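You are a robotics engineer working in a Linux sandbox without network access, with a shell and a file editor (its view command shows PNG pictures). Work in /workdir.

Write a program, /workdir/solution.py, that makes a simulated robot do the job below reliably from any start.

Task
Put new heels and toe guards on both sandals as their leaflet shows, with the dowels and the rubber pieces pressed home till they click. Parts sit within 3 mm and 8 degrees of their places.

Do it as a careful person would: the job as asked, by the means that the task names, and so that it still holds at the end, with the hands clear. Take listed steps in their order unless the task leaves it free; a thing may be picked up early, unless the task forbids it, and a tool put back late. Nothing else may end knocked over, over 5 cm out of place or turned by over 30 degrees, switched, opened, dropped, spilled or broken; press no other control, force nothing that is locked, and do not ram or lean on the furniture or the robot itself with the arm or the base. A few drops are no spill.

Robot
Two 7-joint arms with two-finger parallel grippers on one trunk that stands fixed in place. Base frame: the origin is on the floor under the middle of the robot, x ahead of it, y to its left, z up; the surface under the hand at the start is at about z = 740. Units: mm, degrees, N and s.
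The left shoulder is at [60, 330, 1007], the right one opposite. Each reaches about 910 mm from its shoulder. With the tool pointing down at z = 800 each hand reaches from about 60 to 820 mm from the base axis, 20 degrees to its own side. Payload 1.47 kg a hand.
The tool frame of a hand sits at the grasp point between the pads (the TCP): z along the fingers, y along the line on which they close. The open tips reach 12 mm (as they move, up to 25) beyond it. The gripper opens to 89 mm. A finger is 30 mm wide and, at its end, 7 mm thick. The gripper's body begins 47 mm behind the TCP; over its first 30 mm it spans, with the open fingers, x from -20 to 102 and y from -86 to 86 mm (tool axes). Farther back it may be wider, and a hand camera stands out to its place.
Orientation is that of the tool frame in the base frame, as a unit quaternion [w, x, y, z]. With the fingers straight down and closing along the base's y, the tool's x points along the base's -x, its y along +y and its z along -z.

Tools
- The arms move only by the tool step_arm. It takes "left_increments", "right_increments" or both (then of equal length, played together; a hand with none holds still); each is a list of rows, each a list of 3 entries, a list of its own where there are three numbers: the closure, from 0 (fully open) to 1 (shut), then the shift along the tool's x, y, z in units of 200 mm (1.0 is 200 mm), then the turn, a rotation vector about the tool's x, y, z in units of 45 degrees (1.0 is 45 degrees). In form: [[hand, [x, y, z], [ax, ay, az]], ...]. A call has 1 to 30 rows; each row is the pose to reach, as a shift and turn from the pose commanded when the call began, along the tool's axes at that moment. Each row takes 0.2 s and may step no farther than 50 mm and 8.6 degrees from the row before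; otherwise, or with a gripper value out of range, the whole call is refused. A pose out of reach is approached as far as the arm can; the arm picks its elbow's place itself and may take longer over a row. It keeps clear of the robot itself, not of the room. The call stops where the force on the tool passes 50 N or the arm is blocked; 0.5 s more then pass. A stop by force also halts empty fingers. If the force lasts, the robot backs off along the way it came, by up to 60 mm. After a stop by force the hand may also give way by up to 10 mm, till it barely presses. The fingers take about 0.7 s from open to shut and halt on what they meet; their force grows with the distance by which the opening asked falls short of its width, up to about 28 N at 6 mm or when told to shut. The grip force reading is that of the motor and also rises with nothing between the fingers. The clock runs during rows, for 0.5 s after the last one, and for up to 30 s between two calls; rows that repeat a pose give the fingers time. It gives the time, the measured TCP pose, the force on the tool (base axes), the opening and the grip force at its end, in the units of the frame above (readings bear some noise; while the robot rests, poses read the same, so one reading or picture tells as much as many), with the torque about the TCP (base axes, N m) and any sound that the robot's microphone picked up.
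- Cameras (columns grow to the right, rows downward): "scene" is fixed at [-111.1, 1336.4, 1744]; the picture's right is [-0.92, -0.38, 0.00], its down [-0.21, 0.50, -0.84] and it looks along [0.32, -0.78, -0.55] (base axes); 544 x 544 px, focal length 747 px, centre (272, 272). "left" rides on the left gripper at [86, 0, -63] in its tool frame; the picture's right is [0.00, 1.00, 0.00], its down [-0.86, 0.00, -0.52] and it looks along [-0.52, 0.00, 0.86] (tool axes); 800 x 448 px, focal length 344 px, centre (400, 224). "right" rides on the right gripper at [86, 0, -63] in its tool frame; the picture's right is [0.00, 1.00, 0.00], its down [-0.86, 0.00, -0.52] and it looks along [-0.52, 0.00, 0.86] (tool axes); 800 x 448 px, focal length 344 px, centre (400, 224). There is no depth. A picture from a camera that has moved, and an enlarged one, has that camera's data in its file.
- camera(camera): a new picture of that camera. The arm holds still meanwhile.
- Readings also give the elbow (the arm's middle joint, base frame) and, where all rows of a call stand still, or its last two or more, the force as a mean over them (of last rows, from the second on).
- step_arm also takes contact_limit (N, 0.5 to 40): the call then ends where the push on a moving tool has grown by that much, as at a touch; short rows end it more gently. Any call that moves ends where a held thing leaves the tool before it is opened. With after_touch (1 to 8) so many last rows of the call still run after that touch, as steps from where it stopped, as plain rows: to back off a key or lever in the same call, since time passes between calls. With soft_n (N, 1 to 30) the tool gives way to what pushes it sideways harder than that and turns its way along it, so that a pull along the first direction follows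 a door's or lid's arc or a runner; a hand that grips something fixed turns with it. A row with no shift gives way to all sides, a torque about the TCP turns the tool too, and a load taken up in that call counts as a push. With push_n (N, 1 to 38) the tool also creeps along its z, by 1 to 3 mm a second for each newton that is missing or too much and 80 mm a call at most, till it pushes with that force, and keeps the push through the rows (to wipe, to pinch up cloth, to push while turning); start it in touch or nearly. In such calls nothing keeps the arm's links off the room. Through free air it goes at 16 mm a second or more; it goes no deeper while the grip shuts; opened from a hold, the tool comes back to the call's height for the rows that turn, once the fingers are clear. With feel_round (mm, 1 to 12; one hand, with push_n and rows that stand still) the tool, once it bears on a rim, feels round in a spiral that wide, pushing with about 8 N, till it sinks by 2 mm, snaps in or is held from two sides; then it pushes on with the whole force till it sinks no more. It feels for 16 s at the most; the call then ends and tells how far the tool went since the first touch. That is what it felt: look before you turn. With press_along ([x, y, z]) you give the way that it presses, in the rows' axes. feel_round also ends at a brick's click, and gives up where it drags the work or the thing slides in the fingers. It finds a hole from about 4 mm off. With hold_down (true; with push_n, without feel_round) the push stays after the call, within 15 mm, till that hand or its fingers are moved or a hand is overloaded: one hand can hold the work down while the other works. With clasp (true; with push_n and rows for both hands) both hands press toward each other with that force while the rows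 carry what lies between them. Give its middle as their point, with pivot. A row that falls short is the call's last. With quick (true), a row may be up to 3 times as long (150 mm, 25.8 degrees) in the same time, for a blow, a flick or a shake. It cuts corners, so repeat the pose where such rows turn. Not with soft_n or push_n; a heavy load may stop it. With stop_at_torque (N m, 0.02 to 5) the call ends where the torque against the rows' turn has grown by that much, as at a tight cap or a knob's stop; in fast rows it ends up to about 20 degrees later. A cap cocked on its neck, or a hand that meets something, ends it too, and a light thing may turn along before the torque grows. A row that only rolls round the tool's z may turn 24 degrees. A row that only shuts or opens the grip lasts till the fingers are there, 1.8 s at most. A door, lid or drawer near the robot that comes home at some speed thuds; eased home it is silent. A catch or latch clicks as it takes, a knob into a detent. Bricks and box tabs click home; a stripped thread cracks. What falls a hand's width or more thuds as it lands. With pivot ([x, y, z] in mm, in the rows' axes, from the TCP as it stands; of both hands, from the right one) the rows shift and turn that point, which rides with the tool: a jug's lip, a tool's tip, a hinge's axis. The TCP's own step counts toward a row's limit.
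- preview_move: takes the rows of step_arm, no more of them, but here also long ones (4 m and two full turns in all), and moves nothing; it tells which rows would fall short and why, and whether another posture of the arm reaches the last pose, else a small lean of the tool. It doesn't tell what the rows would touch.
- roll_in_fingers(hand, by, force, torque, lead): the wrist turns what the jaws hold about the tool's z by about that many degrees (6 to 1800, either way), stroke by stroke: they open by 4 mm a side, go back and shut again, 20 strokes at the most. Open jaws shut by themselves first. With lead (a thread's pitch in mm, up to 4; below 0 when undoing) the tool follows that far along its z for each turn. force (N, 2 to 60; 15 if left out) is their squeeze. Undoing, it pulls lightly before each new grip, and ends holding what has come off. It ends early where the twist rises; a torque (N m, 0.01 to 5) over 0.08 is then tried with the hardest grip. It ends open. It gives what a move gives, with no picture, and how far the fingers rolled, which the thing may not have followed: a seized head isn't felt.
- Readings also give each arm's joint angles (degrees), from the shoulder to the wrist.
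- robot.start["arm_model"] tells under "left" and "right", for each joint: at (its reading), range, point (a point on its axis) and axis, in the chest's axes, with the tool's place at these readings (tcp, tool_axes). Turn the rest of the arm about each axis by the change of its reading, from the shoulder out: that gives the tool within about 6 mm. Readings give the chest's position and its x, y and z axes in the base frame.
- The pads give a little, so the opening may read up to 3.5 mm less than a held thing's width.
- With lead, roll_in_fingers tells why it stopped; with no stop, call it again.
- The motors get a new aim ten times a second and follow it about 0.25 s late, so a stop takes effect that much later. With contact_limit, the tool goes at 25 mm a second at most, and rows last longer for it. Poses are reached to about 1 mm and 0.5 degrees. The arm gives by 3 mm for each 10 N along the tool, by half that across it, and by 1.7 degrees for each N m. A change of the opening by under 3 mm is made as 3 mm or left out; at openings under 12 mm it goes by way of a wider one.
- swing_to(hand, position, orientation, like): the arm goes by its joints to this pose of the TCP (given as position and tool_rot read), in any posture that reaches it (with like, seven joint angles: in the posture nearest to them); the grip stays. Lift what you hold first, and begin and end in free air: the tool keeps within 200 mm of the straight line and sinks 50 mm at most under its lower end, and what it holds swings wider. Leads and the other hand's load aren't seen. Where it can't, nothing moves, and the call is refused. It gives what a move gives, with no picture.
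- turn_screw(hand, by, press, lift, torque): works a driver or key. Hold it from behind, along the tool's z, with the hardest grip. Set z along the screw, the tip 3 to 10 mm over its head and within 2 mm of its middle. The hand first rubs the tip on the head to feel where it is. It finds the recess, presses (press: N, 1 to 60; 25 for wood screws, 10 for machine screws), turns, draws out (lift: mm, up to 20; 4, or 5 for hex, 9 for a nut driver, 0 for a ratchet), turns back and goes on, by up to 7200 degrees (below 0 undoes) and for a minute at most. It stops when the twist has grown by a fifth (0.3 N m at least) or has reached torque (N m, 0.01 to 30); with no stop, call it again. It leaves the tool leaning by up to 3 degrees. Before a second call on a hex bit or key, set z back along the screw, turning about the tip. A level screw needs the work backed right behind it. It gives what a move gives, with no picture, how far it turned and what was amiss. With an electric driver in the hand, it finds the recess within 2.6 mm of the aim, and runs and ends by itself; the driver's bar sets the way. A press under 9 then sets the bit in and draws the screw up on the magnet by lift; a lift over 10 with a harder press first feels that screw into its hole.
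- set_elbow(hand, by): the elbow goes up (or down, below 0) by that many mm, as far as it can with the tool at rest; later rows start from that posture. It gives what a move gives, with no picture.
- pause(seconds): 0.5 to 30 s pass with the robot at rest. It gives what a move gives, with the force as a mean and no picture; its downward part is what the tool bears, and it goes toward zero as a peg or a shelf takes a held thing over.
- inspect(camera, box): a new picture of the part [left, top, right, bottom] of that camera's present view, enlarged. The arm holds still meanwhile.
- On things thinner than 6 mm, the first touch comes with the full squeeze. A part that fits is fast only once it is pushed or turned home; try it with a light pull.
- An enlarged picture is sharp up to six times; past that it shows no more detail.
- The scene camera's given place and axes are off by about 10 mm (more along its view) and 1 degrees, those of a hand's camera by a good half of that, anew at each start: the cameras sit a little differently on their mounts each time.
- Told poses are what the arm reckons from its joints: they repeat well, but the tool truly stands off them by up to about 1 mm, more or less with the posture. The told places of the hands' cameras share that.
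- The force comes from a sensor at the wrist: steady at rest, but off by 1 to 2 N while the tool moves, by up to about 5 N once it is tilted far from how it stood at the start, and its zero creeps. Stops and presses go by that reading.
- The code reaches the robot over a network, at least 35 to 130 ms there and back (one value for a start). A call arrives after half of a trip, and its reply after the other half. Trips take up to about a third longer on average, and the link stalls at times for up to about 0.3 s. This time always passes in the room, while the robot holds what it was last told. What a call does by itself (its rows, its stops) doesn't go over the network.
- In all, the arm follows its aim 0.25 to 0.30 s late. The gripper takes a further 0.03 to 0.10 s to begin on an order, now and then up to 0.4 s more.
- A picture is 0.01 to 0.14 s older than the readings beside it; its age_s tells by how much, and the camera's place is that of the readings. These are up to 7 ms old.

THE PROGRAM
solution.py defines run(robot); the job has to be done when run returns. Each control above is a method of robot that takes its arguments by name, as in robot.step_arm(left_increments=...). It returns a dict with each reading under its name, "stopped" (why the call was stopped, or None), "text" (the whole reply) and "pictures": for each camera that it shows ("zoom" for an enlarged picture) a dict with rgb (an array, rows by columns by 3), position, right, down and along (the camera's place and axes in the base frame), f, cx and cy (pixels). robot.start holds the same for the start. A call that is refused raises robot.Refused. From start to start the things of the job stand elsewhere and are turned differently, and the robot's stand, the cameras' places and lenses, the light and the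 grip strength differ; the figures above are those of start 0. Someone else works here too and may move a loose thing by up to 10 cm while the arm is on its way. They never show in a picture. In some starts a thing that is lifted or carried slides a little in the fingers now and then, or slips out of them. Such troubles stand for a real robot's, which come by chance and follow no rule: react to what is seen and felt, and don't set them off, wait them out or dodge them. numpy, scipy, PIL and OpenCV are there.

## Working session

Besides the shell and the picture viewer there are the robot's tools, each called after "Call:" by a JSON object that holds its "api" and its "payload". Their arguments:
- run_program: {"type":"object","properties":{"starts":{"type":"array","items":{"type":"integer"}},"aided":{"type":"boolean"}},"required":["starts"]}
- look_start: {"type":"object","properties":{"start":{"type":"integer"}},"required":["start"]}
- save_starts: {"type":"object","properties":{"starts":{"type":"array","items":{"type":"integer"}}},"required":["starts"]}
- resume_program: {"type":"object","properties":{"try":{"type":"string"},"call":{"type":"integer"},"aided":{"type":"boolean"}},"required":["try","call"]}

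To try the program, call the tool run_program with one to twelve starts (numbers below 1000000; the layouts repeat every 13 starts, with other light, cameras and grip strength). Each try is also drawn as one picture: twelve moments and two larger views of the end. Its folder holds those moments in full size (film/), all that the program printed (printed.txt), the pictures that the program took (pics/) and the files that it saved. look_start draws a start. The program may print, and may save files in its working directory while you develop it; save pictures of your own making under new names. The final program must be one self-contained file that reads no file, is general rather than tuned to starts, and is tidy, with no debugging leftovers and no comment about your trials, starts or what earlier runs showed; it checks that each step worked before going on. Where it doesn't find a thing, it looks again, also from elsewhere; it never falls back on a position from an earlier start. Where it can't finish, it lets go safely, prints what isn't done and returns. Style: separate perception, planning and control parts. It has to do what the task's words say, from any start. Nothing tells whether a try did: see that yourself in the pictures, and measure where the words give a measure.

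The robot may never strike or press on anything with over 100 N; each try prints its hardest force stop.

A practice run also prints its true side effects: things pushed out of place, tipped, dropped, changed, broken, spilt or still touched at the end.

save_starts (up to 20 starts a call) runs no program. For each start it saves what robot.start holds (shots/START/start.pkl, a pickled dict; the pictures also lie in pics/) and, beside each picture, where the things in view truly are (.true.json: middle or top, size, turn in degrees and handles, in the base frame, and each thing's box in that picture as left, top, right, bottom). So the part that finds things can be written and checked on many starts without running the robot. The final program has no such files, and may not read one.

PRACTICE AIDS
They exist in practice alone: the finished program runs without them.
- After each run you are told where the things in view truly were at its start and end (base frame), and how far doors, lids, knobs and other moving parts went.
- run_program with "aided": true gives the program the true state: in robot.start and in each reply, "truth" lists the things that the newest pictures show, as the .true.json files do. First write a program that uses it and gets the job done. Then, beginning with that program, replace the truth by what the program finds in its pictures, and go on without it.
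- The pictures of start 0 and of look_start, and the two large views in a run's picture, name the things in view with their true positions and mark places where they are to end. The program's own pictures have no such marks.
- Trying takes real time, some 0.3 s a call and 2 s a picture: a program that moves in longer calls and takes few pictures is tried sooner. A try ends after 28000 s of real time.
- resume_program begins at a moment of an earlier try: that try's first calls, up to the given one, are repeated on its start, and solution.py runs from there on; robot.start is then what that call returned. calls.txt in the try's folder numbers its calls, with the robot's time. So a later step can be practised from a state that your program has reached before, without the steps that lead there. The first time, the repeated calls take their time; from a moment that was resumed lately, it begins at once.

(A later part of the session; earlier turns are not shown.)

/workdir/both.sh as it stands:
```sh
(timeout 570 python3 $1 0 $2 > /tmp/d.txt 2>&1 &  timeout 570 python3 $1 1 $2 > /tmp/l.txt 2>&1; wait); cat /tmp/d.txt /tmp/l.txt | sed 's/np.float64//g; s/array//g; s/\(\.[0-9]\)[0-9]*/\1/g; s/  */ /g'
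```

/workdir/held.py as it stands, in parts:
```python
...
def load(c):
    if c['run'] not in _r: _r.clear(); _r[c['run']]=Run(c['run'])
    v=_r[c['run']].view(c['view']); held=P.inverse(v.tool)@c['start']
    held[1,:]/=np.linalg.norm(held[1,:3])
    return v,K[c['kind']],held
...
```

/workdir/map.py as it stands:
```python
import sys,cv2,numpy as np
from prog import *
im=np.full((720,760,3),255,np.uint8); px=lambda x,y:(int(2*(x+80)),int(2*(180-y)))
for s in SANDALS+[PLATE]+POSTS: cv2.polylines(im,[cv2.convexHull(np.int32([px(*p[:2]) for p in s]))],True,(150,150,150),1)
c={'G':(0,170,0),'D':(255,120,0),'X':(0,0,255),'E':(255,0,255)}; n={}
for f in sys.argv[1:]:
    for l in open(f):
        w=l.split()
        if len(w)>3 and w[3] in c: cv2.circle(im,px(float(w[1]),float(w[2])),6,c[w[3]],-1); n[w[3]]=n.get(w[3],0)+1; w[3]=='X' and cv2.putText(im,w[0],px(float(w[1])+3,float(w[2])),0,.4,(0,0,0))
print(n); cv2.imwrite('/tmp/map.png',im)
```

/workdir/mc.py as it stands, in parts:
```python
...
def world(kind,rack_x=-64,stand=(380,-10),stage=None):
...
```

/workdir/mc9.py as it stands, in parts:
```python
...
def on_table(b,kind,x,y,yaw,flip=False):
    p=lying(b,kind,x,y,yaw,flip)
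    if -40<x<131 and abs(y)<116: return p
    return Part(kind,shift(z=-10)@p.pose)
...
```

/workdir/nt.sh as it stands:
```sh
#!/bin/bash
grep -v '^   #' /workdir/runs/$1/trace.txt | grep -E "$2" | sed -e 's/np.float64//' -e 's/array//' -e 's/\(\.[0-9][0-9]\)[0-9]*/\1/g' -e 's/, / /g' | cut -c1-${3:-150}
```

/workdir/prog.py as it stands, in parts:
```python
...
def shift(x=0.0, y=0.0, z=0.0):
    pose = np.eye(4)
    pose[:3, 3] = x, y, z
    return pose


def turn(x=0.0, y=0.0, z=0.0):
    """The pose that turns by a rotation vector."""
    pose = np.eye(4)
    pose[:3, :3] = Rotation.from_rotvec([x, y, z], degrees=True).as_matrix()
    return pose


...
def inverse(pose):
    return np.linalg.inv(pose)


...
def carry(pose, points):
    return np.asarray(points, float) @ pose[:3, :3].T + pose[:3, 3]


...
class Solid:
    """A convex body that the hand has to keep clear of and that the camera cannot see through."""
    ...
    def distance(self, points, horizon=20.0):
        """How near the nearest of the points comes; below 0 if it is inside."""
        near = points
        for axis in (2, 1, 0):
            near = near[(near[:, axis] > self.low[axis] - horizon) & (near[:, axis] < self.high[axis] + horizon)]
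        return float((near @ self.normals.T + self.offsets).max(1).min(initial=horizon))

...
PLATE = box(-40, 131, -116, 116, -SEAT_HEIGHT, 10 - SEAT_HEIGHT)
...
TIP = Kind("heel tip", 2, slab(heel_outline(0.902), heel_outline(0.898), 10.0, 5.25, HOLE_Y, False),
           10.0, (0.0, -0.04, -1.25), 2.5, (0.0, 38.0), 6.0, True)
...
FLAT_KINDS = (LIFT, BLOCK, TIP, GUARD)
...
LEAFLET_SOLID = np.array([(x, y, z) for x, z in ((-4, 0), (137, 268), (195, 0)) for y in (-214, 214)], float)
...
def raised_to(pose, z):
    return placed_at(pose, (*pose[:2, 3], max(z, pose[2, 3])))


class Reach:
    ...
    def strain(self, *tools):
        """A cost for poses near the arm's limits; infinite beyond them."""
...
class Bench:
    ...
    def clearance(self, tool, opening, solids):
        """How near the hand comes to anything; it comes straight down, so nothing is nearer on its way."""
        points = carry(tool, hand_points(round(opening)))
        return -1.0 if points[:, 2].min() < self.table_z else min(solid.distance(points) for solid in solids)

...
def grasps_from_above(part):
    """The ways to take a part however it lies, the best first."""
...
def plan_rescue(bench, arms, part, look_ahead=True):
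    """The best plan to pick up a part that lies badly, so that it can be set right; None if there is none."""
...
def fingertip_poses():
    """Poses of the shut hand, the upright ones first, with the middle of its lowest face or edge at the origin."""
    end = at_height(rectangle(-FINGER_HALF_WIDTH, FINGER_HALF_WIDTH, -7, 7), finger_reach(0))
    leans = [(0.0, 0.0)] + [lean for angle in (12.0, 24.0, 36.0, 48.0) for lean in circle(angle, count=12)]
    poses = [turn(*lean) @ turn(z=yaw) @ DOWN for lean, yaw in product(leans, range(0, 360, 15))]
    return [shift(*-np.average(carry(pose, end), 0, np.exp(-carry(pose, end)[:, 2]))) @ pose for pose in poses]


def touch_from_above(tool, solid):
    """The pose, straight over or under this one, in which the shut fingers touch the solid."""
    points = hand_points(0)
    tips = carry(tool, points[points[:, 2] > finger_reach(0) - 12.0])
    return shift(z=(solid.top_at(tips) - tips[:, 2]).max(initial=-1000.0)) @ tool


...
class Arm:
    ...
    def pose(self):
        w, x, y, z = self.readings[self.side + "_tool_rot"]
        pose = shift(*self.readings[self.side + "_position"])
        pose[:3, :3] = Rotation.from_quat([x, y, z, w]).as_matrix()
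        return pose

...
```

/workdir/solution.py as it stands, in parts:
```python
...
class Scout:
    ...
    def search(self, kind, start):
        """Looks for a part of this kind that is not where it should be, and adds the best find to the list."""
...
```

```bash
cd /workdir && bash nt.sh 044_start614 "TROUBLE|PLAN|EXAMINE|LAY|HANDOVER|DRAG" 140 | head -60; n=$(grep -n "TROUBLE Slipped" runs/044_start614/trace.txt | head -1 | cut -d: -f1); sed -n "$((n-5)),$((n+4))p" runs/044_start614/trace.txt | cut -c1-200;  n=$(grep -n "TROUBLE Slipped" runs/044_start614/trace.txt | sed -n 2p | cut -d: -f1); sed -n "$((n-5)),$((n+4))p" runs/044_start614/trace.txt | cut -c1-200; awk '/^   #/ && / F \[/ {gsub(/[\[\],]/,""); if ($6>270 && $7<900) print}' runs/044_start614/trace.txt | cut -c1-100 | head
```

```text
PLAN dowel left [316.18 -56.67 772.45] ((134.26) ([0. 0. 0.])) 10.0 0.0 False
PLAN dowel left [316.75 -11.68 772.45] ((89.26) ([0. 0. 0.])) 10.0 0.0 False
PLAN dowel left [317.33 33.32 772.45] ((164.26) ([0. 0. 0.])) 10.0 0.0 False
PLAN dowel left [317.91 78.32 772.45] ((119.26) ([0. 0. 0.])) 10.0 0.0 False
PLAN heel lift left [380.16 176.81 743.45] ((140.91) ([-1.85e-15  5.00e+00  0.00e+00])) 56.2 0.5 False
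TROUBLE Slipped('it left the fingers')
EXAMINE heel lift [187.76 8.64 743.92] [188.21 16.87 780.87] tilt 90.0 0.42 False False
EXAMINE heel lift [191.4 85.7 758.78] [202.64 96.19 777.7] tilt 106.22 0.24 False False
EXAMINE heel lift [260.9 -27.68 755.97] [281.73 -15.11 763.11] tilt 75.78 0.23 True False
EXAMINE heel lift [191.76 25.7 758.77] [180.92 -1.71 767.28] tilt 103.16 0.26 False False
EXAMINE heel lift [400.45 325.06 758.15] [403.62 320.82 789.78] tilt 90.0 0.5 False False
EXAMINE heel lift [624.5 99.82 741.28] [623.89 110.21 766.03] tilt 89.99 0.35 False False
EXAMINE heel lift [626.49 9.08 743.08] [619.89 -5.44 771.16] tilt 71.89 0.39 False False
EXAMINE heel lift [639.34 -122.46 817.47] [628.48 -97.83 800.26] tilt 79.06 0.26 False False
EXAMINE heel lift [246.38 -39.93 763.66] [234.11 -45.61 791.13] tilt 0.0 0.18 False False
EXAMINE heel lift [187.42 -24.37 744.55] [184.41 -51.18 734.8] tilt 90.01 0.41 True False
EXAMINE heel lift [444.17 -92.48 857.57] [429.81 -99.64 893.91] tilt 47.17 0.26 False False
EXAMINE heel lift [229.91 27.26 753.37] [213.43 1.99 761.17] tilt 134.11 0.28 False False
EXAMINE heel lift [595.77 207.53 763.96] [574.72 186.19 788.15] tilt 90.05 0.17 False False
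PLAN heel lift left [256.04 199.01 743.45] ((171.99) ([ 3.26e-16 -5.00e+00  0.00e+00])) 56.2 2.4 False
TROUBLE Slipped('it left the fingers')
EXAMINE heel lift [411.18 195.68 742.89] [411.59 195.42 743.45] tilt 180.0 0.82 False False
PLAN heel lift left [411.59 195.42 743.45] ((177.38) ([-4.45e-05  2.92e-20  0.00e+00])) 56.2 4.6 True
HANDOVER left ((-59.96) ([-44.83  -77.87   0.        ])) (np.float64(150.19) array([-78.05 -44.51   0.        ])) 53.24 3.12
TROUBLE Trouble('the fingers shut to 41.9 mm not to 53.2')
LAY [399.68 194.98 747.74 126.78 -127.62 -0.72]
EXAMINE heel lift [401.82 194.39 749.28] [401.35 193.95 743.45] tilt 180.0 0.88 False False
PLAN heel lift left [401.35 193.95 743.45] ((-179.13) ([ 4.98e-04 -2.82e-22  0.00e+00])) 56.2 4.4 True
HANDOVER left ((-59.95) ([-44.77 -77.85   0.        ])) (np.float64(150.01) array([-77.89 -44.69    0.        ])) 53.24 3.12
LAY [349.77 -195.21 739.89 0.0 -0.0 89.94]
PLAN heel lift right [349.77 -196.69 743.89] ((179.93) ([-3.35e-26 -6.21e-26  0.00e+00])) 56.2 0.0 False
EXAMINE heel lift [292.58 -30.72 748.62] [294.44 -23.8 741.59] tilt 90.52 0.43 True False
EXAMINE heel lift [293.09 4.07 750.79] [304.45 28.88 787.22] tilt 90.0 0.13 False False
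EXAMINE heel lift [187.83 -26.22 747.29] [195.48 -40.4 752.45] tilt 85.36 0.38 True False
EXAMINE heel lift [191.28 -39.35 759.67] [183.2 -31.67 764.34] tilt 99.54 0.31 False False
EXAMINE heel lift [399.71 -137.29 758.51] [418.77 -140.89 758.99] tilt 89.95 0.4 True False
EXAMINE heel lift [433.73 -142.11 759.6] [418.79 -140.42 765.69] tilt 93.57 0.43 False False
EXAMINE heel lift [293.33 34.49 753.28] [296.77 9.17 788.37] tilt 89.93 0.16 False False
EXAMINE heel lift [355.15 -134.37 754.14] [378.99 -127.62 774.01] tilt 91.75 0.4 False False
EXAMINE heel lift [625.66 -110.18 759.01] [633.1 -83.59 780.42] tilt 90.75 0.4 False False
EXAMINE heel lift [189.4 -85.7 756.69] [194.59 -62.24 788.45] tilt 82.13 0.32 False False
EXAMINE heel lift [191.83 21.86 759.57] [197.04 44.64 774.68] tilt 104.72 0.36 False False
EXAMINE heel lift [423.74 -279.32 744.01] [436.46 -281.14 768.77] tilt 90.01 0.32 True False
EXAMINE heel lift [426.38 79.8 821.77] [419.53 103.02 792.08] tilt 81.07 0.26 False False
EXAMINE heel lift [233.08 28.44 754.55] [206.62 43.34 764.74] tilt 115.83 0.22 False False
TROUBLE NotToBeHad('no heel lift is to be seen where a hand can take it')
EXAMINE heel lift [406.19 -127.35 749.81] [435.87 -136.28 749.27] tilt 76.38 0.38 True False
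EXAMINE heel lift [186.57 -29.34 741.69] [191.81 -6.08 767.1] tilt 81.72 0.34 False False
EXAMINE heel lift [190.18 -48.6 754.45] [190.02 -46.8 722.23] tilt 76.64 0.33 True False
EXAMINE heel lift [292.68 -10.82 753.11] [286.51 -24.09 787.35] tilt 81.16 0.31 False False
EXAMINE heel lift [623.61 -68.44 757.57] [625.96 -68.55 782.35] tilt 83.54 0.36 False False
EXAMINE heel lift [293.04 5.51 752.19] [296.0 28.24 742.54] tilt 76.53 0.27 True False
EXAMINE heel lift [276.4 -126.96 744.01] [256.36 -137.32 774.09] tilt 80.98 0.27 False False
EXAMINE heel lift [209.95 -70.5 761.12] [204.82 -57.43 764.02] tilt 68.16 0.23 False False
EXAMINE heel lift [618.59 -108.3 759.4] [620.16 -95.29 780.41] tilt 107.23 0.38 False False
EXAMINE heel lift [352.32 -280.66 747.48] [348.87 -307.31 740.2] tilt 180.0 0.31 True False
EXAMINE heel lift [293.44 36.61 753.14] [299.94 14.85 787.48] tilt 99.31 0.33 False False
EXAMINE heel lift [588.16 -13.37 763.15] [575.14 -6.49 779.16] tilt 71.13 0.28 False False
EXAMINE heel lift [294.31 58.2 749.87] [302.29 31.7 777.36] tilt 78.03 0.19 False False
TROUBLE NotToBeHad('no heel lift is to be seen where a hand can take it')
   #141 l 1 237.2 [380.0, 176.0, 834.7] F [0.0, -0.1, 0.7] w 71.9 j7 -12.2 
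   #142 l 16 241.0 [380.4, 176.2, 764.8] F [0.0, -0.2, 0.8] w 71.9 j7 -17.0 
   #143 l 1 242.0 [380.3, 176.2, 764.7] F [0.1, -0.2, 0.9] w 55.4 j7 -17.0 
   #144 l 3 243.3 [380.1, 176.1, 789.7] F [0.2, -0.2, 0.6] w 55.4 j7 -14.5 
   #145 l 19 247.1 [378.5, 93.4, 909.4] F [0.3, -0.3, 0.6] w 15.5 j7 -55.8 ['stopped in row 18 (left hand): the held thing left the tool; the commanded pose is now the measured one']
TROUBLE Slipped('it left the fingers')
CHECKPOINT 145
   #146 l 3 248.9 [378.3, 93.5, 909.3] F [-0.1, -0.2, 0.7] w 63.4 j7 -55.8 
   #147 l 3 250.2 [378.0, 93.8, 939.7] F [0.2, -0.2, 0.7] w 63.4 j7 -55.0 
   #148 r 3 251.4 [449.6, -499.8, 1020.5] F [0.1, -0.1, -0.6] w 88.8 j7 74.4 
   #247 l 1 550.9 [254.5, 199.1, 833.7] F [-0.2, 0.0, 0.8] w 71.9 j7 10.5 
   #248 l 16 554.7 [254.9, 199.4, 763.9] F [-0.2, -0.2, 1.0] w 71.9 j7 10.8 
   #249 l 1 555.7 [254.8, 199.4, 763.8] F [-0.3, -0.1, 0.8] w 55.4 j7 11.2 
   #250 l 3 557.0 [254.6, 199.3, 789.3] F [-0.2, -0.3, 0.7] w 55.4 j7 10.9 
   #251 l 23 561.5 [378.8, 95.5, 910.2] F [-0.3, 0.0, 0.7] w 0.0 j7 -50.4 ['stopped in row 19 (left hand): the held thing left the tool; the commanded pose is now the measured one']
TROUBLE Slipped('it left the fingers')
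CHECKPOINT 251
   #252 l 3 563.3 [378.6, 95.5, 910.0] F [-0.3, 0.0, 0.9] w 63.4 j7 -50.4 
   #253 l 3 564.5 [378.9, 95.5, 940.2] F [0.2, -0.1, 0.9] w 63.4 j7 -51.3 
   #254 r 3 565.8 [449.7, -500.0, 1020.3] F [0.1, -0.3, -1.0] w 88.8 j7 -120.1 
```

```bash
cd /workdir && cp old/final_043.py solution.py && python3 - <<'EOF'
import glob,re,ast,numpy as np
ST={0:(380,-10),3:(380,-10),5:(380,-10),8:(380,-10),9:(380,-10),12:(380,-10),1:(480,-10),2:(480,-10),4:(380,40),11:(380,40),6:(380,-110),7:(430,40),10:(530,-60)}
seen={}
for f in sorted(glob.glob('runs/04*/trace.txt'))+sorted(glob.glob('runs/023*/trace.txt')):
    s=int(re.match(r'runs/(\d+)_start(\d+)',f)[2])%13
    for l in open(f):
        if l.startswith('LEAFLET'):
            v=np.array(ast.literal_eval(re.search(r'\[[^]]*\]',l).group())); seen.setdefault(s,[]).append((*(v[:2]-ST[s]).round().astype(int).tolist(),round(v[5])))
for s in sorted(seen): print(s,ST[s],seen[s][:4])
EOF
python3 - <<'EOF'
import json,glob
for f in sorted(glob.glob('/workdir/shots/50[0-9]/pics/*.true.json'))+sorted(glob.glob('/workdir/shots/51[0-9]/pics/*.true.json')):
    d=json.load(open(f))
    for t in d if isinstance(d,list) else d.get('things',[]):
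        if t['name']=='sandal leaflet' and 'scene' not in f: print(f.split('/')[3],{k:v for k,v in t.items() if k not in('box','name')})
EOF
```

```text
0 (380, -10) [(253, -13, 0), (258, -9, -2)]
1 (480, -10) [(250, 28, 4), (249, 39, 4), (250, 29, 4)]
2 (480, -10) [(258, 0, 0), (258, 1, 0), (259, 0, 0)]
3 (380, -10) [(245, 74, 2), (246, 76, 2), (242, 69, 0), (246, 76, 2)]
4 (380, 40) [(235, 60, 0), (234, 60, 0), (234, 60, 0)]
5 (380, -10) [(254, 67, -2)]
6 (380, -110) [(226, 56, 0), (226, 56, 0), (226, 64, 0)]
7 (430, 40) [(258, -1, 0), (258, 0, 0), (262, 0, 0)]
8 (380, -10) [(242, 40, 2), (242, 40, 2), (247, 40, 2)]
9 (380, -10) [(237, -2, 4)]
10 (530, -60) [(258, -2, 0), (258, 0, 0), (258, -1, 0)]
12 (380, -10) [(254, -9, 0)]
```

```bash
cd /workdir && cat > mc11.py <<'EOF'
from mc9 import *
LAY=[((380,-10),253,-13),((480,-10),250,30),((380,-10),245,74),((380,40),235,60),((380,-110),226,56),((430,40),258,0),((380,-10),242,40),((380,-10),237,0)]
def cases(kind,n,seed=1):
    rng=np.random.default_rng(seed); out=[]
    while len(out)<n:
        stand,lx,ly=LAY[rng.integers(len(LAY))]
        b,arms=world(kind,-100,stand); b.leaflet=b.stand@shift(lx,ly,-75)
        x,y=rng.uniform(150,260),-rng.uniform(85,150)
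        part=on_table(b,kind,x,y,rng.uniform(0,360),rng.uniform()<.5)
        if Solid(carry(b.stand,PLATE)).distance(part.surface)<0: continue
        d=Solid(carry(b.leaflet,LEAFLET_SOLID)).distance(part.surface)
        if d<0: part.pose=shift(1.13*d)@part.pose
        b.loose.append(part); out.append((b,arms,part))
    return out
def asym(b,arms,part):
    solids=b.solids(but=part); best=(-9,)
    for g in grasps_from_above(part):
        tool=part.pose@inverse(g.held)
        if min(a.reach.strain(tool,raised_to(tool,b.travel_z)) for a in arms)==np.inf: continue
        if b.clearance(tool,g.width,solids)<-5: continue
        for play,side in ((9,0),(9,3.3),(9,-3.3),(5,1.3),(5,-1.3),(5,0)):
            t=tool@shift(y=side); c=min(b.clearance(t,g.width+play,solids),b.clearance(t,g.width,solids))
            best=max(best,(round(c,1),play,side))
        if best[0]>2.5: break
    return best
if __name__=='__main__':
    kind={k.name.split()[-1]:k for k in FLAT_KINDS}[sys.argv[2]]
    for i,(b,arms,part) in enumerate(cases(kind,60)):
        if i%2!=int(sys.argv[1]): continue
        t=time.time(); p=plan_rescue(b,arms,part,False); a=None if p else asym(b,arms,part)
        m=carry(inverse(b.stand),part.middle)
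        print(i,round(m[0]),round(m[1]),'G' if p else 'E' if a[0]>.6 else 'X',a or '',round(time.time()-t),flush=True)
EOF
bash both.sh mc11.py tip | grep -v " G " | tr '\n' ';'; python3 map.py /tmp/d.txt /tmp/l.txt
```

```text
0 243 -94 X (-9,) 7;2 229 -120 X (-2.5, 9, 3.3) 8;8 202 -115 X (-1.5, 9, 3.3) 8;14 231 -103 X (-9,) 7;18 223 -99 X (-4.7, 9, 3.3) 7;20 170 -111 E (3.1, 9, -3.3) 4;22 218 -113 X (-1.0, 9, -3.3) 7;26 223 -115 X (-0.5, 9, 3.3) 8;32 225 -104 X (-4.7, 9, 0) 6;36 226 -119 X (-1.8, 9, -3.3) 6;38 217 -110 X (-1.8, 9, -3.3) 6;44 225 -101 X (-4.6, 9, 0) 7;48 180 -94 X (-1.6, 9, 3.3) 6;52 220 -127 X (-9,) 6;54 185 -86 E (0.8, 9, 3.3) 7;56 193 -107 X (-0.7, 9, 3.3) 7;58 201 -91 X (-9,) 5;5 247 -148 X (-2.8, 9, -3.3) 5;9 232 -124 X (-4.8, 9, -3.3) 7;11 214 -136 X (-9,) 6;13 202 -103 E (1.7, 5, -1.3) 6;17 240 -139 X (-9,) 6;19 230 -96 X (-9,) 5;21 196 -92 X (-2.8, 9, 3.3) 6;23 233 -107 X (-4.7, 9, 3.3) 6;25 223 -130 X (-2.1, 9, -3.3) 6;27 219 -109 X (-5.1, 9, 3.3) 6;37 242 -98 X (-9,) 5;39 193 -99 X (-4.6, 9, 0) 6;41 227 -126 X (-9,) 5;47 243 -95 X (-4.4, 9, 0) 6;51 179 -102 E (1.1, 5, 1.3) 7;53 225 -95 E (1.4, 9, -3.3) 6;{'X': 28, 'G': 27, 'E': 5}
```

```bash
cd /workdir && cat > mc12.py <<'EOF'
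from mc11 import *
def pushing2(thing, direction):
    solid, spokes, poses = thing.solid, thing.surface - thing.middle, []
    rear = thing.middle + (spokes @ direction).min() * direction + (0, 0, spokes[:, 2].min() + 3.5)
    for pose, aside in product(fingertip_poses(), (0.0, -9.0, 9.0)):
        for back in (3.0, 6.0, 10.0, 14.0, 18.0):
            tool = shift(*rear + aside * np.cross(direction, (0, 0, 1)) - back * direction) @ pose
            if touch_from_above(tool, solid)[2, 3] < tool[2, 3] - 1.0:
                poses.append(tool); break
    return poses
if __name__=='__main__':
    C=cases(TIP,60)
    for i in [2,8,14,18,22,26,32,36,38,44,48,56,5,9,21,23,25,27,39,47][int(sys.argv[1])::2]:
        b,arms,part=C[i]; t=time.time(); solids=b.solids(but=part); out=[]
        for ang in (-60,-90,-120,-150):
            d=turn(z=ang)[:3,0]; row=[]
            for f in (pushing_poses,pushing2):
                T=[T for T in f(part,d) if min(a.reach.strain(T) for a in arms)<1 and b.clearance(T,0,solids)>2]
                row.append('%d/%d'%(len(T),sum(all(b.clearance(shift(*s*d)@x,0,solids)>2 for s in (12,24,36)) for x in T)))
            out.append(' '.join(row))
        m=carry(inverse(b.stand),part.middle)
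        print(i,round(m[0]),round(m[1]),' | '.join(out),round(time.time()-t),flush=True)
EOF
bash both.sh mc12.py
```

```text
2 229 -120 0/0 0/0 | 0/0 1/1 | 0/0 0/0 | 0/0 0/0 24
14 231 -103 0/0 0/0 | 0/0 0/0 | 0/0 0/0 | 0/0 0/0 26
22 218 -113 0/0 0/0 | 0/0 1/1 | 1/0 0/0 | 0/0 0/0 25
32 225 -104 0/0 0/0 | 0/0 0/0 | 0/0 0/0 | 0/0 0/0 25
38 217 -110 0/0 0/0 | 0/0 0/0 | 0/0 0/0 | 0/0 0/0 26
48 180 -94 0/0 0/0 | 0/0 0/0 | 0/0 0/0 | 0/0 0/0 25
5 247 -148 12/1 112/6 | 3/3 14/14 | 0/0 0/0 | 0/0 0/0 15
21 196 -92 0/0 0/0 | 0/0 0/0 | 0/0 0/0 | 3/0 4/0 22
25 223 -130 2/0 3/0 | 0/0 0/0 | 0/0 0/0 | 0/0 0/0 25
39 193 -99 0/0 0/0 | 0/0 0/0 | 0/0 0/0 | 0/0 0/0 27
8 202 -115 0/0 0/0 | 0/0 0/0 | 0/0 0/0 | 0/0 0/0 26
18 223 -99 0/0 0/0 | 0/0 0/0 | 0/0 0/0 | 0/0 0/0 23
26 223 -115 0/0 0/0 | 0/0 0/0 | 0/0 1/1 | 0/0 0/0 24
36 226 -119 1/0 1/0 | 0/0 3/3 | 0/0 0/0 | 0/0 0/0 26
44 225 -101 0/0 0/0 | 0/0 0/0 | 0/0 0/0 | 0/0 0/0 25
56 193 -107 0/0 0/0 | 0/0 0/0 | 0/0 0/0 | 0/0 0/0 26
9 232 -124 1/0 6/0 | 0/0 12/12 | 0/0 0/0 | 0/0 0/0 25
23 233 -107 0/0 0/0 | 0/0 1/1 | 0/0 0/0 | 0/0 0/0 20
27 219 -109 0/0 0/0 | 0/0 0/0 | 0/0 0/0 | 0/0 0/0 26
47 243 -95 0/0 0/0 | 0/0 0/0 | 0/0 0/0 | 0/0 0/0 25
```

```bash
cd /workdir && n=$(grep -n "fingers shut to 41.9" runs/044_start614/trace.txt | head -1 | cut -d: -f1); sed -n "$((n-20)),$((n+14))p" runs/044_start614/trace.txt | cut -c1-170
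```

```text
   #265 l 15 599.0 [411.7, 195.5, 762.1] F [-0.1, -0.4, 1.0] w 71.9 j7 22.7 
   #266 l 1 600.3 [411.6, 195.5, 762.1] F [-0.2, -0.2, 1.1] w 56.1 j7 22.7 
   #267 l 3 601.5 [411.6, 195.2, 788.3] F [-0.1, -0.2, 0.7] w 56.1 j7 19.8 
   #268 l 8 603.8 [411.9, 195.2, 909.2] F [-0.1, -0.1, 0.7] w 56.1 j7 13.9 
   #269 camera {'camera': 'left'}
INHAND [0.81, 0.82]
HOLD [-0.27, 0.23, 0.64, -0.26, -0.32, 0.38] 0.81
HANDOVER left (np.float64(-59.966316099155826), array([-44.8303447 , -77.87411209,   0.        ])) (np.float64(150.19764746641175), array([-78.05448033, -44.51556997,   0
   #270 l 22 609.1 [400.4, 230.1, 1014.3] F [-0.3, -0.2, 0.7] w 55.4 j7 121.6 
   #271 l 2 610.1 [400.5, 230.2, 1014.3] F [-0.1, -0.1, 0.8] w 55.4 j7 121.9 
   #272 set_elbow {'hand': 'left', 'by': 300}
ELBOW [-13.5, -26.8, 24.9, 132.2, 11.6, 72.7, 125.8] [-0.01, 0.42, 0.52, 0.14, -0.21, -0.22]
   #273 r 22 616.5 [402.4, -229.7, 1012.9] F [0.1, -0.1, -1.0] w 71.0 j7 41.6 
   #274 r 1 617.3 [402.5, -229.9, 1012.9] F [0.1, -0.2, -1.0] w 71.0 j7 41.5 
   #275 r 13 620.5 [402.6, -79.2, 992.8] F [0.2, 0.3, -1.3] w 71.0 j7 -26.9 
   #276 l 20 625.2 [400.6, 18.9, 994.9] F [-0.3, -0.2, 1.0] w 55.4 j7 63.4 
   #277 r 13 628.4 [402.5, -19.7, 992.8] F [0.3, 0.3, -0.9] w 71.0 j7 -27.2 
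   #278 l 1 629.2 [400.6, 18.9, 994.9] F [-0.3, -0.1, 1.0] w 55.4 j7 63.4 
   #279 r 1 630.5 [402.7, -20.9, 993.0] F [0.5, -2.2, -0.7] w 41.9 j7 -27.2 
   #280 r 1 631.7 [402.4, -19.0, 993.0] F [0.4, 0.3, -1.0] w 71.3 j7 -27.3 
TROUBLE Trouble('the fingers shut to 41.9 mm, not to 53.2')
CHECKPOINT 280
   #281 r 3 632.9 [402.4, -19.0, 992.9] F [0.3, 0.2, -1.1] w 71.3 j7 -27.3 
   #282 r 4 634.4 [402.2, -79.3, 993.2] F [0.1, 0.4, -1.2] w 71.3 j7 -27.0 
   #283 r 13 637.8 [399.2, -229.9, 1016.0] F [0.2, 0.2, -0.8] w 71.3 j7 41.3 
   #284 l 5 639.4 [400.1, 79.4, 995.5] F [-0.6, -0.4, 1.3] w 55.4 j7 63.8 
   #285 l 13 642.6 [400.9, 229.7, 1015.5] F [-0.1, -0.4, 0.9] w 55.4 j7 126.9 
   #286 l 5 644.2 [400.5, 229.6, 1015.7] F [-0.1, -0.3, 0.9] w 55.4 j7 126.8 
   #287 camera {'camera': 'left'}
INHAND [0.25, 0.78, 0.41, 0.42, 0.41, 0.44, 0.43, 0.48, 0.78, 0.78, 0.42, 0.44, 0.4, 0.37, 0.36, 0.33]
HOLD [0.01, 0.01, -5.04, -0.26, 0.07, 0.44] 0.78
   #288 r 11 648.5 [449.3, -500.0, 1020.5] F [0.2, -0.2, -0.9] w 71.3 j7 8.1 
LAY [399.68, 194.98, 747.74, 126.78, -127.62, -0.72]
   #289 l 22 653.6 [400.2, 196.5, 874.8] F [-0.2, 0.2, 0.9] w 55.4 j7 19.2 
   #290 l 2 654.6 [400.4, 195.8, 808.5] F [-0.3, -0.3, 1.4] w 55.4 j7 21.3 
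```

```bash
cd /workdir && cmp solution.py old/final_043.py && echo same && wc solution.py && sed -n 1,200p solution.py
```

```text
same
  2469  14638 118528 solution.py
"""Fits new heels and toe guards to the two sandals on the cobbler's stand.

The leaflet's order is kept: dowels, heel lifts, heel blocks, heel tips, toe guards.
Units are mm, degrees, N and s; a pose is a 4 x 4 matrix.
"""
from collections import namedtuple
from copy import copy
from functools import lru_cache, partial
from itertools import dropwhile, product

import cv2
import numpy as np
from scipy import fft, linalg, ndimage, sparse
from scipy.optimize import least_squares
from scipy.spatial import ConvexHull, KDTree
from scipy.spatial.transform import Rotation


class Trouble(Exception):
    """A step did not work out; it may be tried again."""


class Slipped(Trouble):
    """The thing in the hand has left it."""

    def __init__(self, place):
        super().__init__("it left the fingers")
        self.place = place


class OutOfReach(Trouble):
    """The arm cannot follow."""


class NotToBeHad(Trouble):
    """A part is nowhere to be seen, or lies where no hand can take it."""


SETBACKS = (Trouble, ValueError)  # the latter comes of a fit or a plan that has too little to go by


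# =============================================================================
# Geometry
# =============================================================================

DOWN = np.diag([-1.0, 1.0, -1.0, 1.0])


def shift(x=0.0, y=0.0, z=0.0):
    pose = np.eye(4)
    pose[:3, 3] = x, y, z
    return pose


def turn(x=0.0, y=0.0, z=0.0):
    """The pose that turns by a rotation vector."""
    pose = np.eye(4)
    pose[:3, :3] = Rotation.from_rotvec([x, y, z], degrees=True).as_matrix()
    return pose


def offset(six):
    return shift(*six[:3]) @ turn(*six[3:])


def inverse(pose):
    return np.linalg.inv(pose)


def place_of(pose):
    return pose[:3, 3].copy()


def placed_at(pose, position):
    moved = pose.copy()
    moved[:3, 3] = position
    return moved


def rotation_vector(pose):
    return Rotation.from_matrix(pose[:3, :3]).as_rotvec(degrees=True)


def azimuth(direction):
    return np.degrees(np.arctan2(direction[1], direction[0]))


def yaw_of(pose):
    return azimuth(pose[:3, 0])


def angle_between(a, b):
    return np.degrees(np.arctan2(np.linalg.norm(np.cross(a, b)), np.dot(a, b)))


def swing(a, b):
    """The rotation vector that takes direction a to direction b by the shortest way."""
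    axis = np.cross(a, b)
    return axis / max(np.linalg.norm(axis), 1e-9) * angle_between(a, b)


def tilt_of(pose):
    return angle_between(pose[:3, 2], (0, 0, 1))


def leaned(pose, pivot, direction):
    """The pose turned about the pivot so that its z points in the direction."""
    return shift(*pivot) @ turn(*swing(pose[:3, 2], direction)) @ shift(*-pivot) @ pose


def wrap(angle):
    return (angle + 180.0) % 360.0 - 180.0


def carry(pose, points):
    return np.asarray(points, float) @ pose[:3, :3].T + pose[:3, 3]


def gap(a, b):
    """The level distance between two poses."""
    return float(np.linalg.norm(a[:2, 3] - b[:2, 3]))


def circle(radius, x=0.0, y=0.0, count=24):
    angles = np.arange(count) * 2 * np.pi / count
    return np.c_[x + radius * np.cos(angles), y + radius * np.sin(angles)]


def rectangle(x0, x1, y0, y1):
    return np.array([(x0, y0), (x1, y0), (x1, y1), (x0, y1)], float)


def at_height(outline, z):
    return np.c_[outline, np.full(len(outline), float(z))]


def grid(xs, ys, z):
    """Level points, as an array [y, x, 3]."""
    return np.dstack([*np.meshgrid(xs, ys), np.full((len(ys), len(xs)), z)])


def box(x0, x1, y0, y1, z0, z1):
    outline = rectangle(x0, x1, y0, y1)
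    return np.vstack([at_height(outline, z0), at_height(outline, z1)])


def along_line(corners, spacing, closed=True):
    """Evenly spread points on a polygon, and its direction at each."""
    path = np.vstack([corners, corners[:1]]) if closed else np.asarray(corners, float)
    sides = np.diff(path, axis=0)
    lengths = np.linalg.norm(sides, axis=1)
    ends = np.cumsum(lengths)
    count = max(int(round(ends[-1] / spacing)), 2)
    way = (np.arange(count) + 0.5) * ends[-1] / count
    side = np.searchsorted(ends, way)
    directions = sides[side] / lengths[side, None]
    return path[side + 1] - directions * (ends[side] - way)[:, None], directions


def prism(outline, bottom, top):
    return np.vstack([at_height(outline, bottom), np.c_[outline, np.broadcast_to(top, len(outline))]])


def thinned(points, cell):
    """One of the points for each cube of this size."""
    return points[np.unique(np.floor(points / cell), axis=0, return_index=True)[1]]


def skin(corners, spacing):
    """Points spread over the surface of a convex body."""
    points = []
    for a, b, c in corners[ConvexHull(corners).simplices]:
        n = int(max(np.linalg.norm(b - a), np.linalg.norm(c - a), np.linalg.norm(c - b)) / spacing) + 1
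        points += [a + (i * (b - a) + j * (c - a)) / n for i in range(n + 1) for j in range(n + 1 - i)]
    return thinned(np.array(points), 0.6 * spacing)


class Solid:
    """A convex body that the hand has to keep clear of and that the camera cannot see through."""

    def __init__(self, corners):
        planes = np.unique(ConvexHull(corners).equations.round(5), axis=0)
        self.normals, self.offsets = planes[:, :3], planes[:, 3]
        self.low, self.high = corners.min(0), corners.max(0)

    def distance(self, points, horizon=20.0):
        """How near the nearest of the points comes; below 0 if it is inside."""
        near = points
        for axis in (2, 1, 0):
            near = near[(near[:, axis] > self.low[axis] - horizon) & (near[:, axis] < self.high[axis] + horizon)]
        return float((near @ self.normals.T + self.offsets).max(1).min(initial=horizon))

    def top_at(self, points):
        """The height of its upper side over or under each point; minus infinity beside it."""
        slants = np.where(np.abs(self.normals[:, 2]) < 1e-6, 1e-6, self.normals[:, 2])
        heights = -(points[:, :2] @ self.normals[:, :2].T + self.offsets) / slants
        top, bottom = heights[:, slants > 0].min(1), heights[:, slants < 0].max(1)
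        return np.where(top >= bottom, top, -np.inf)

    def hides(self, eye, points):
```

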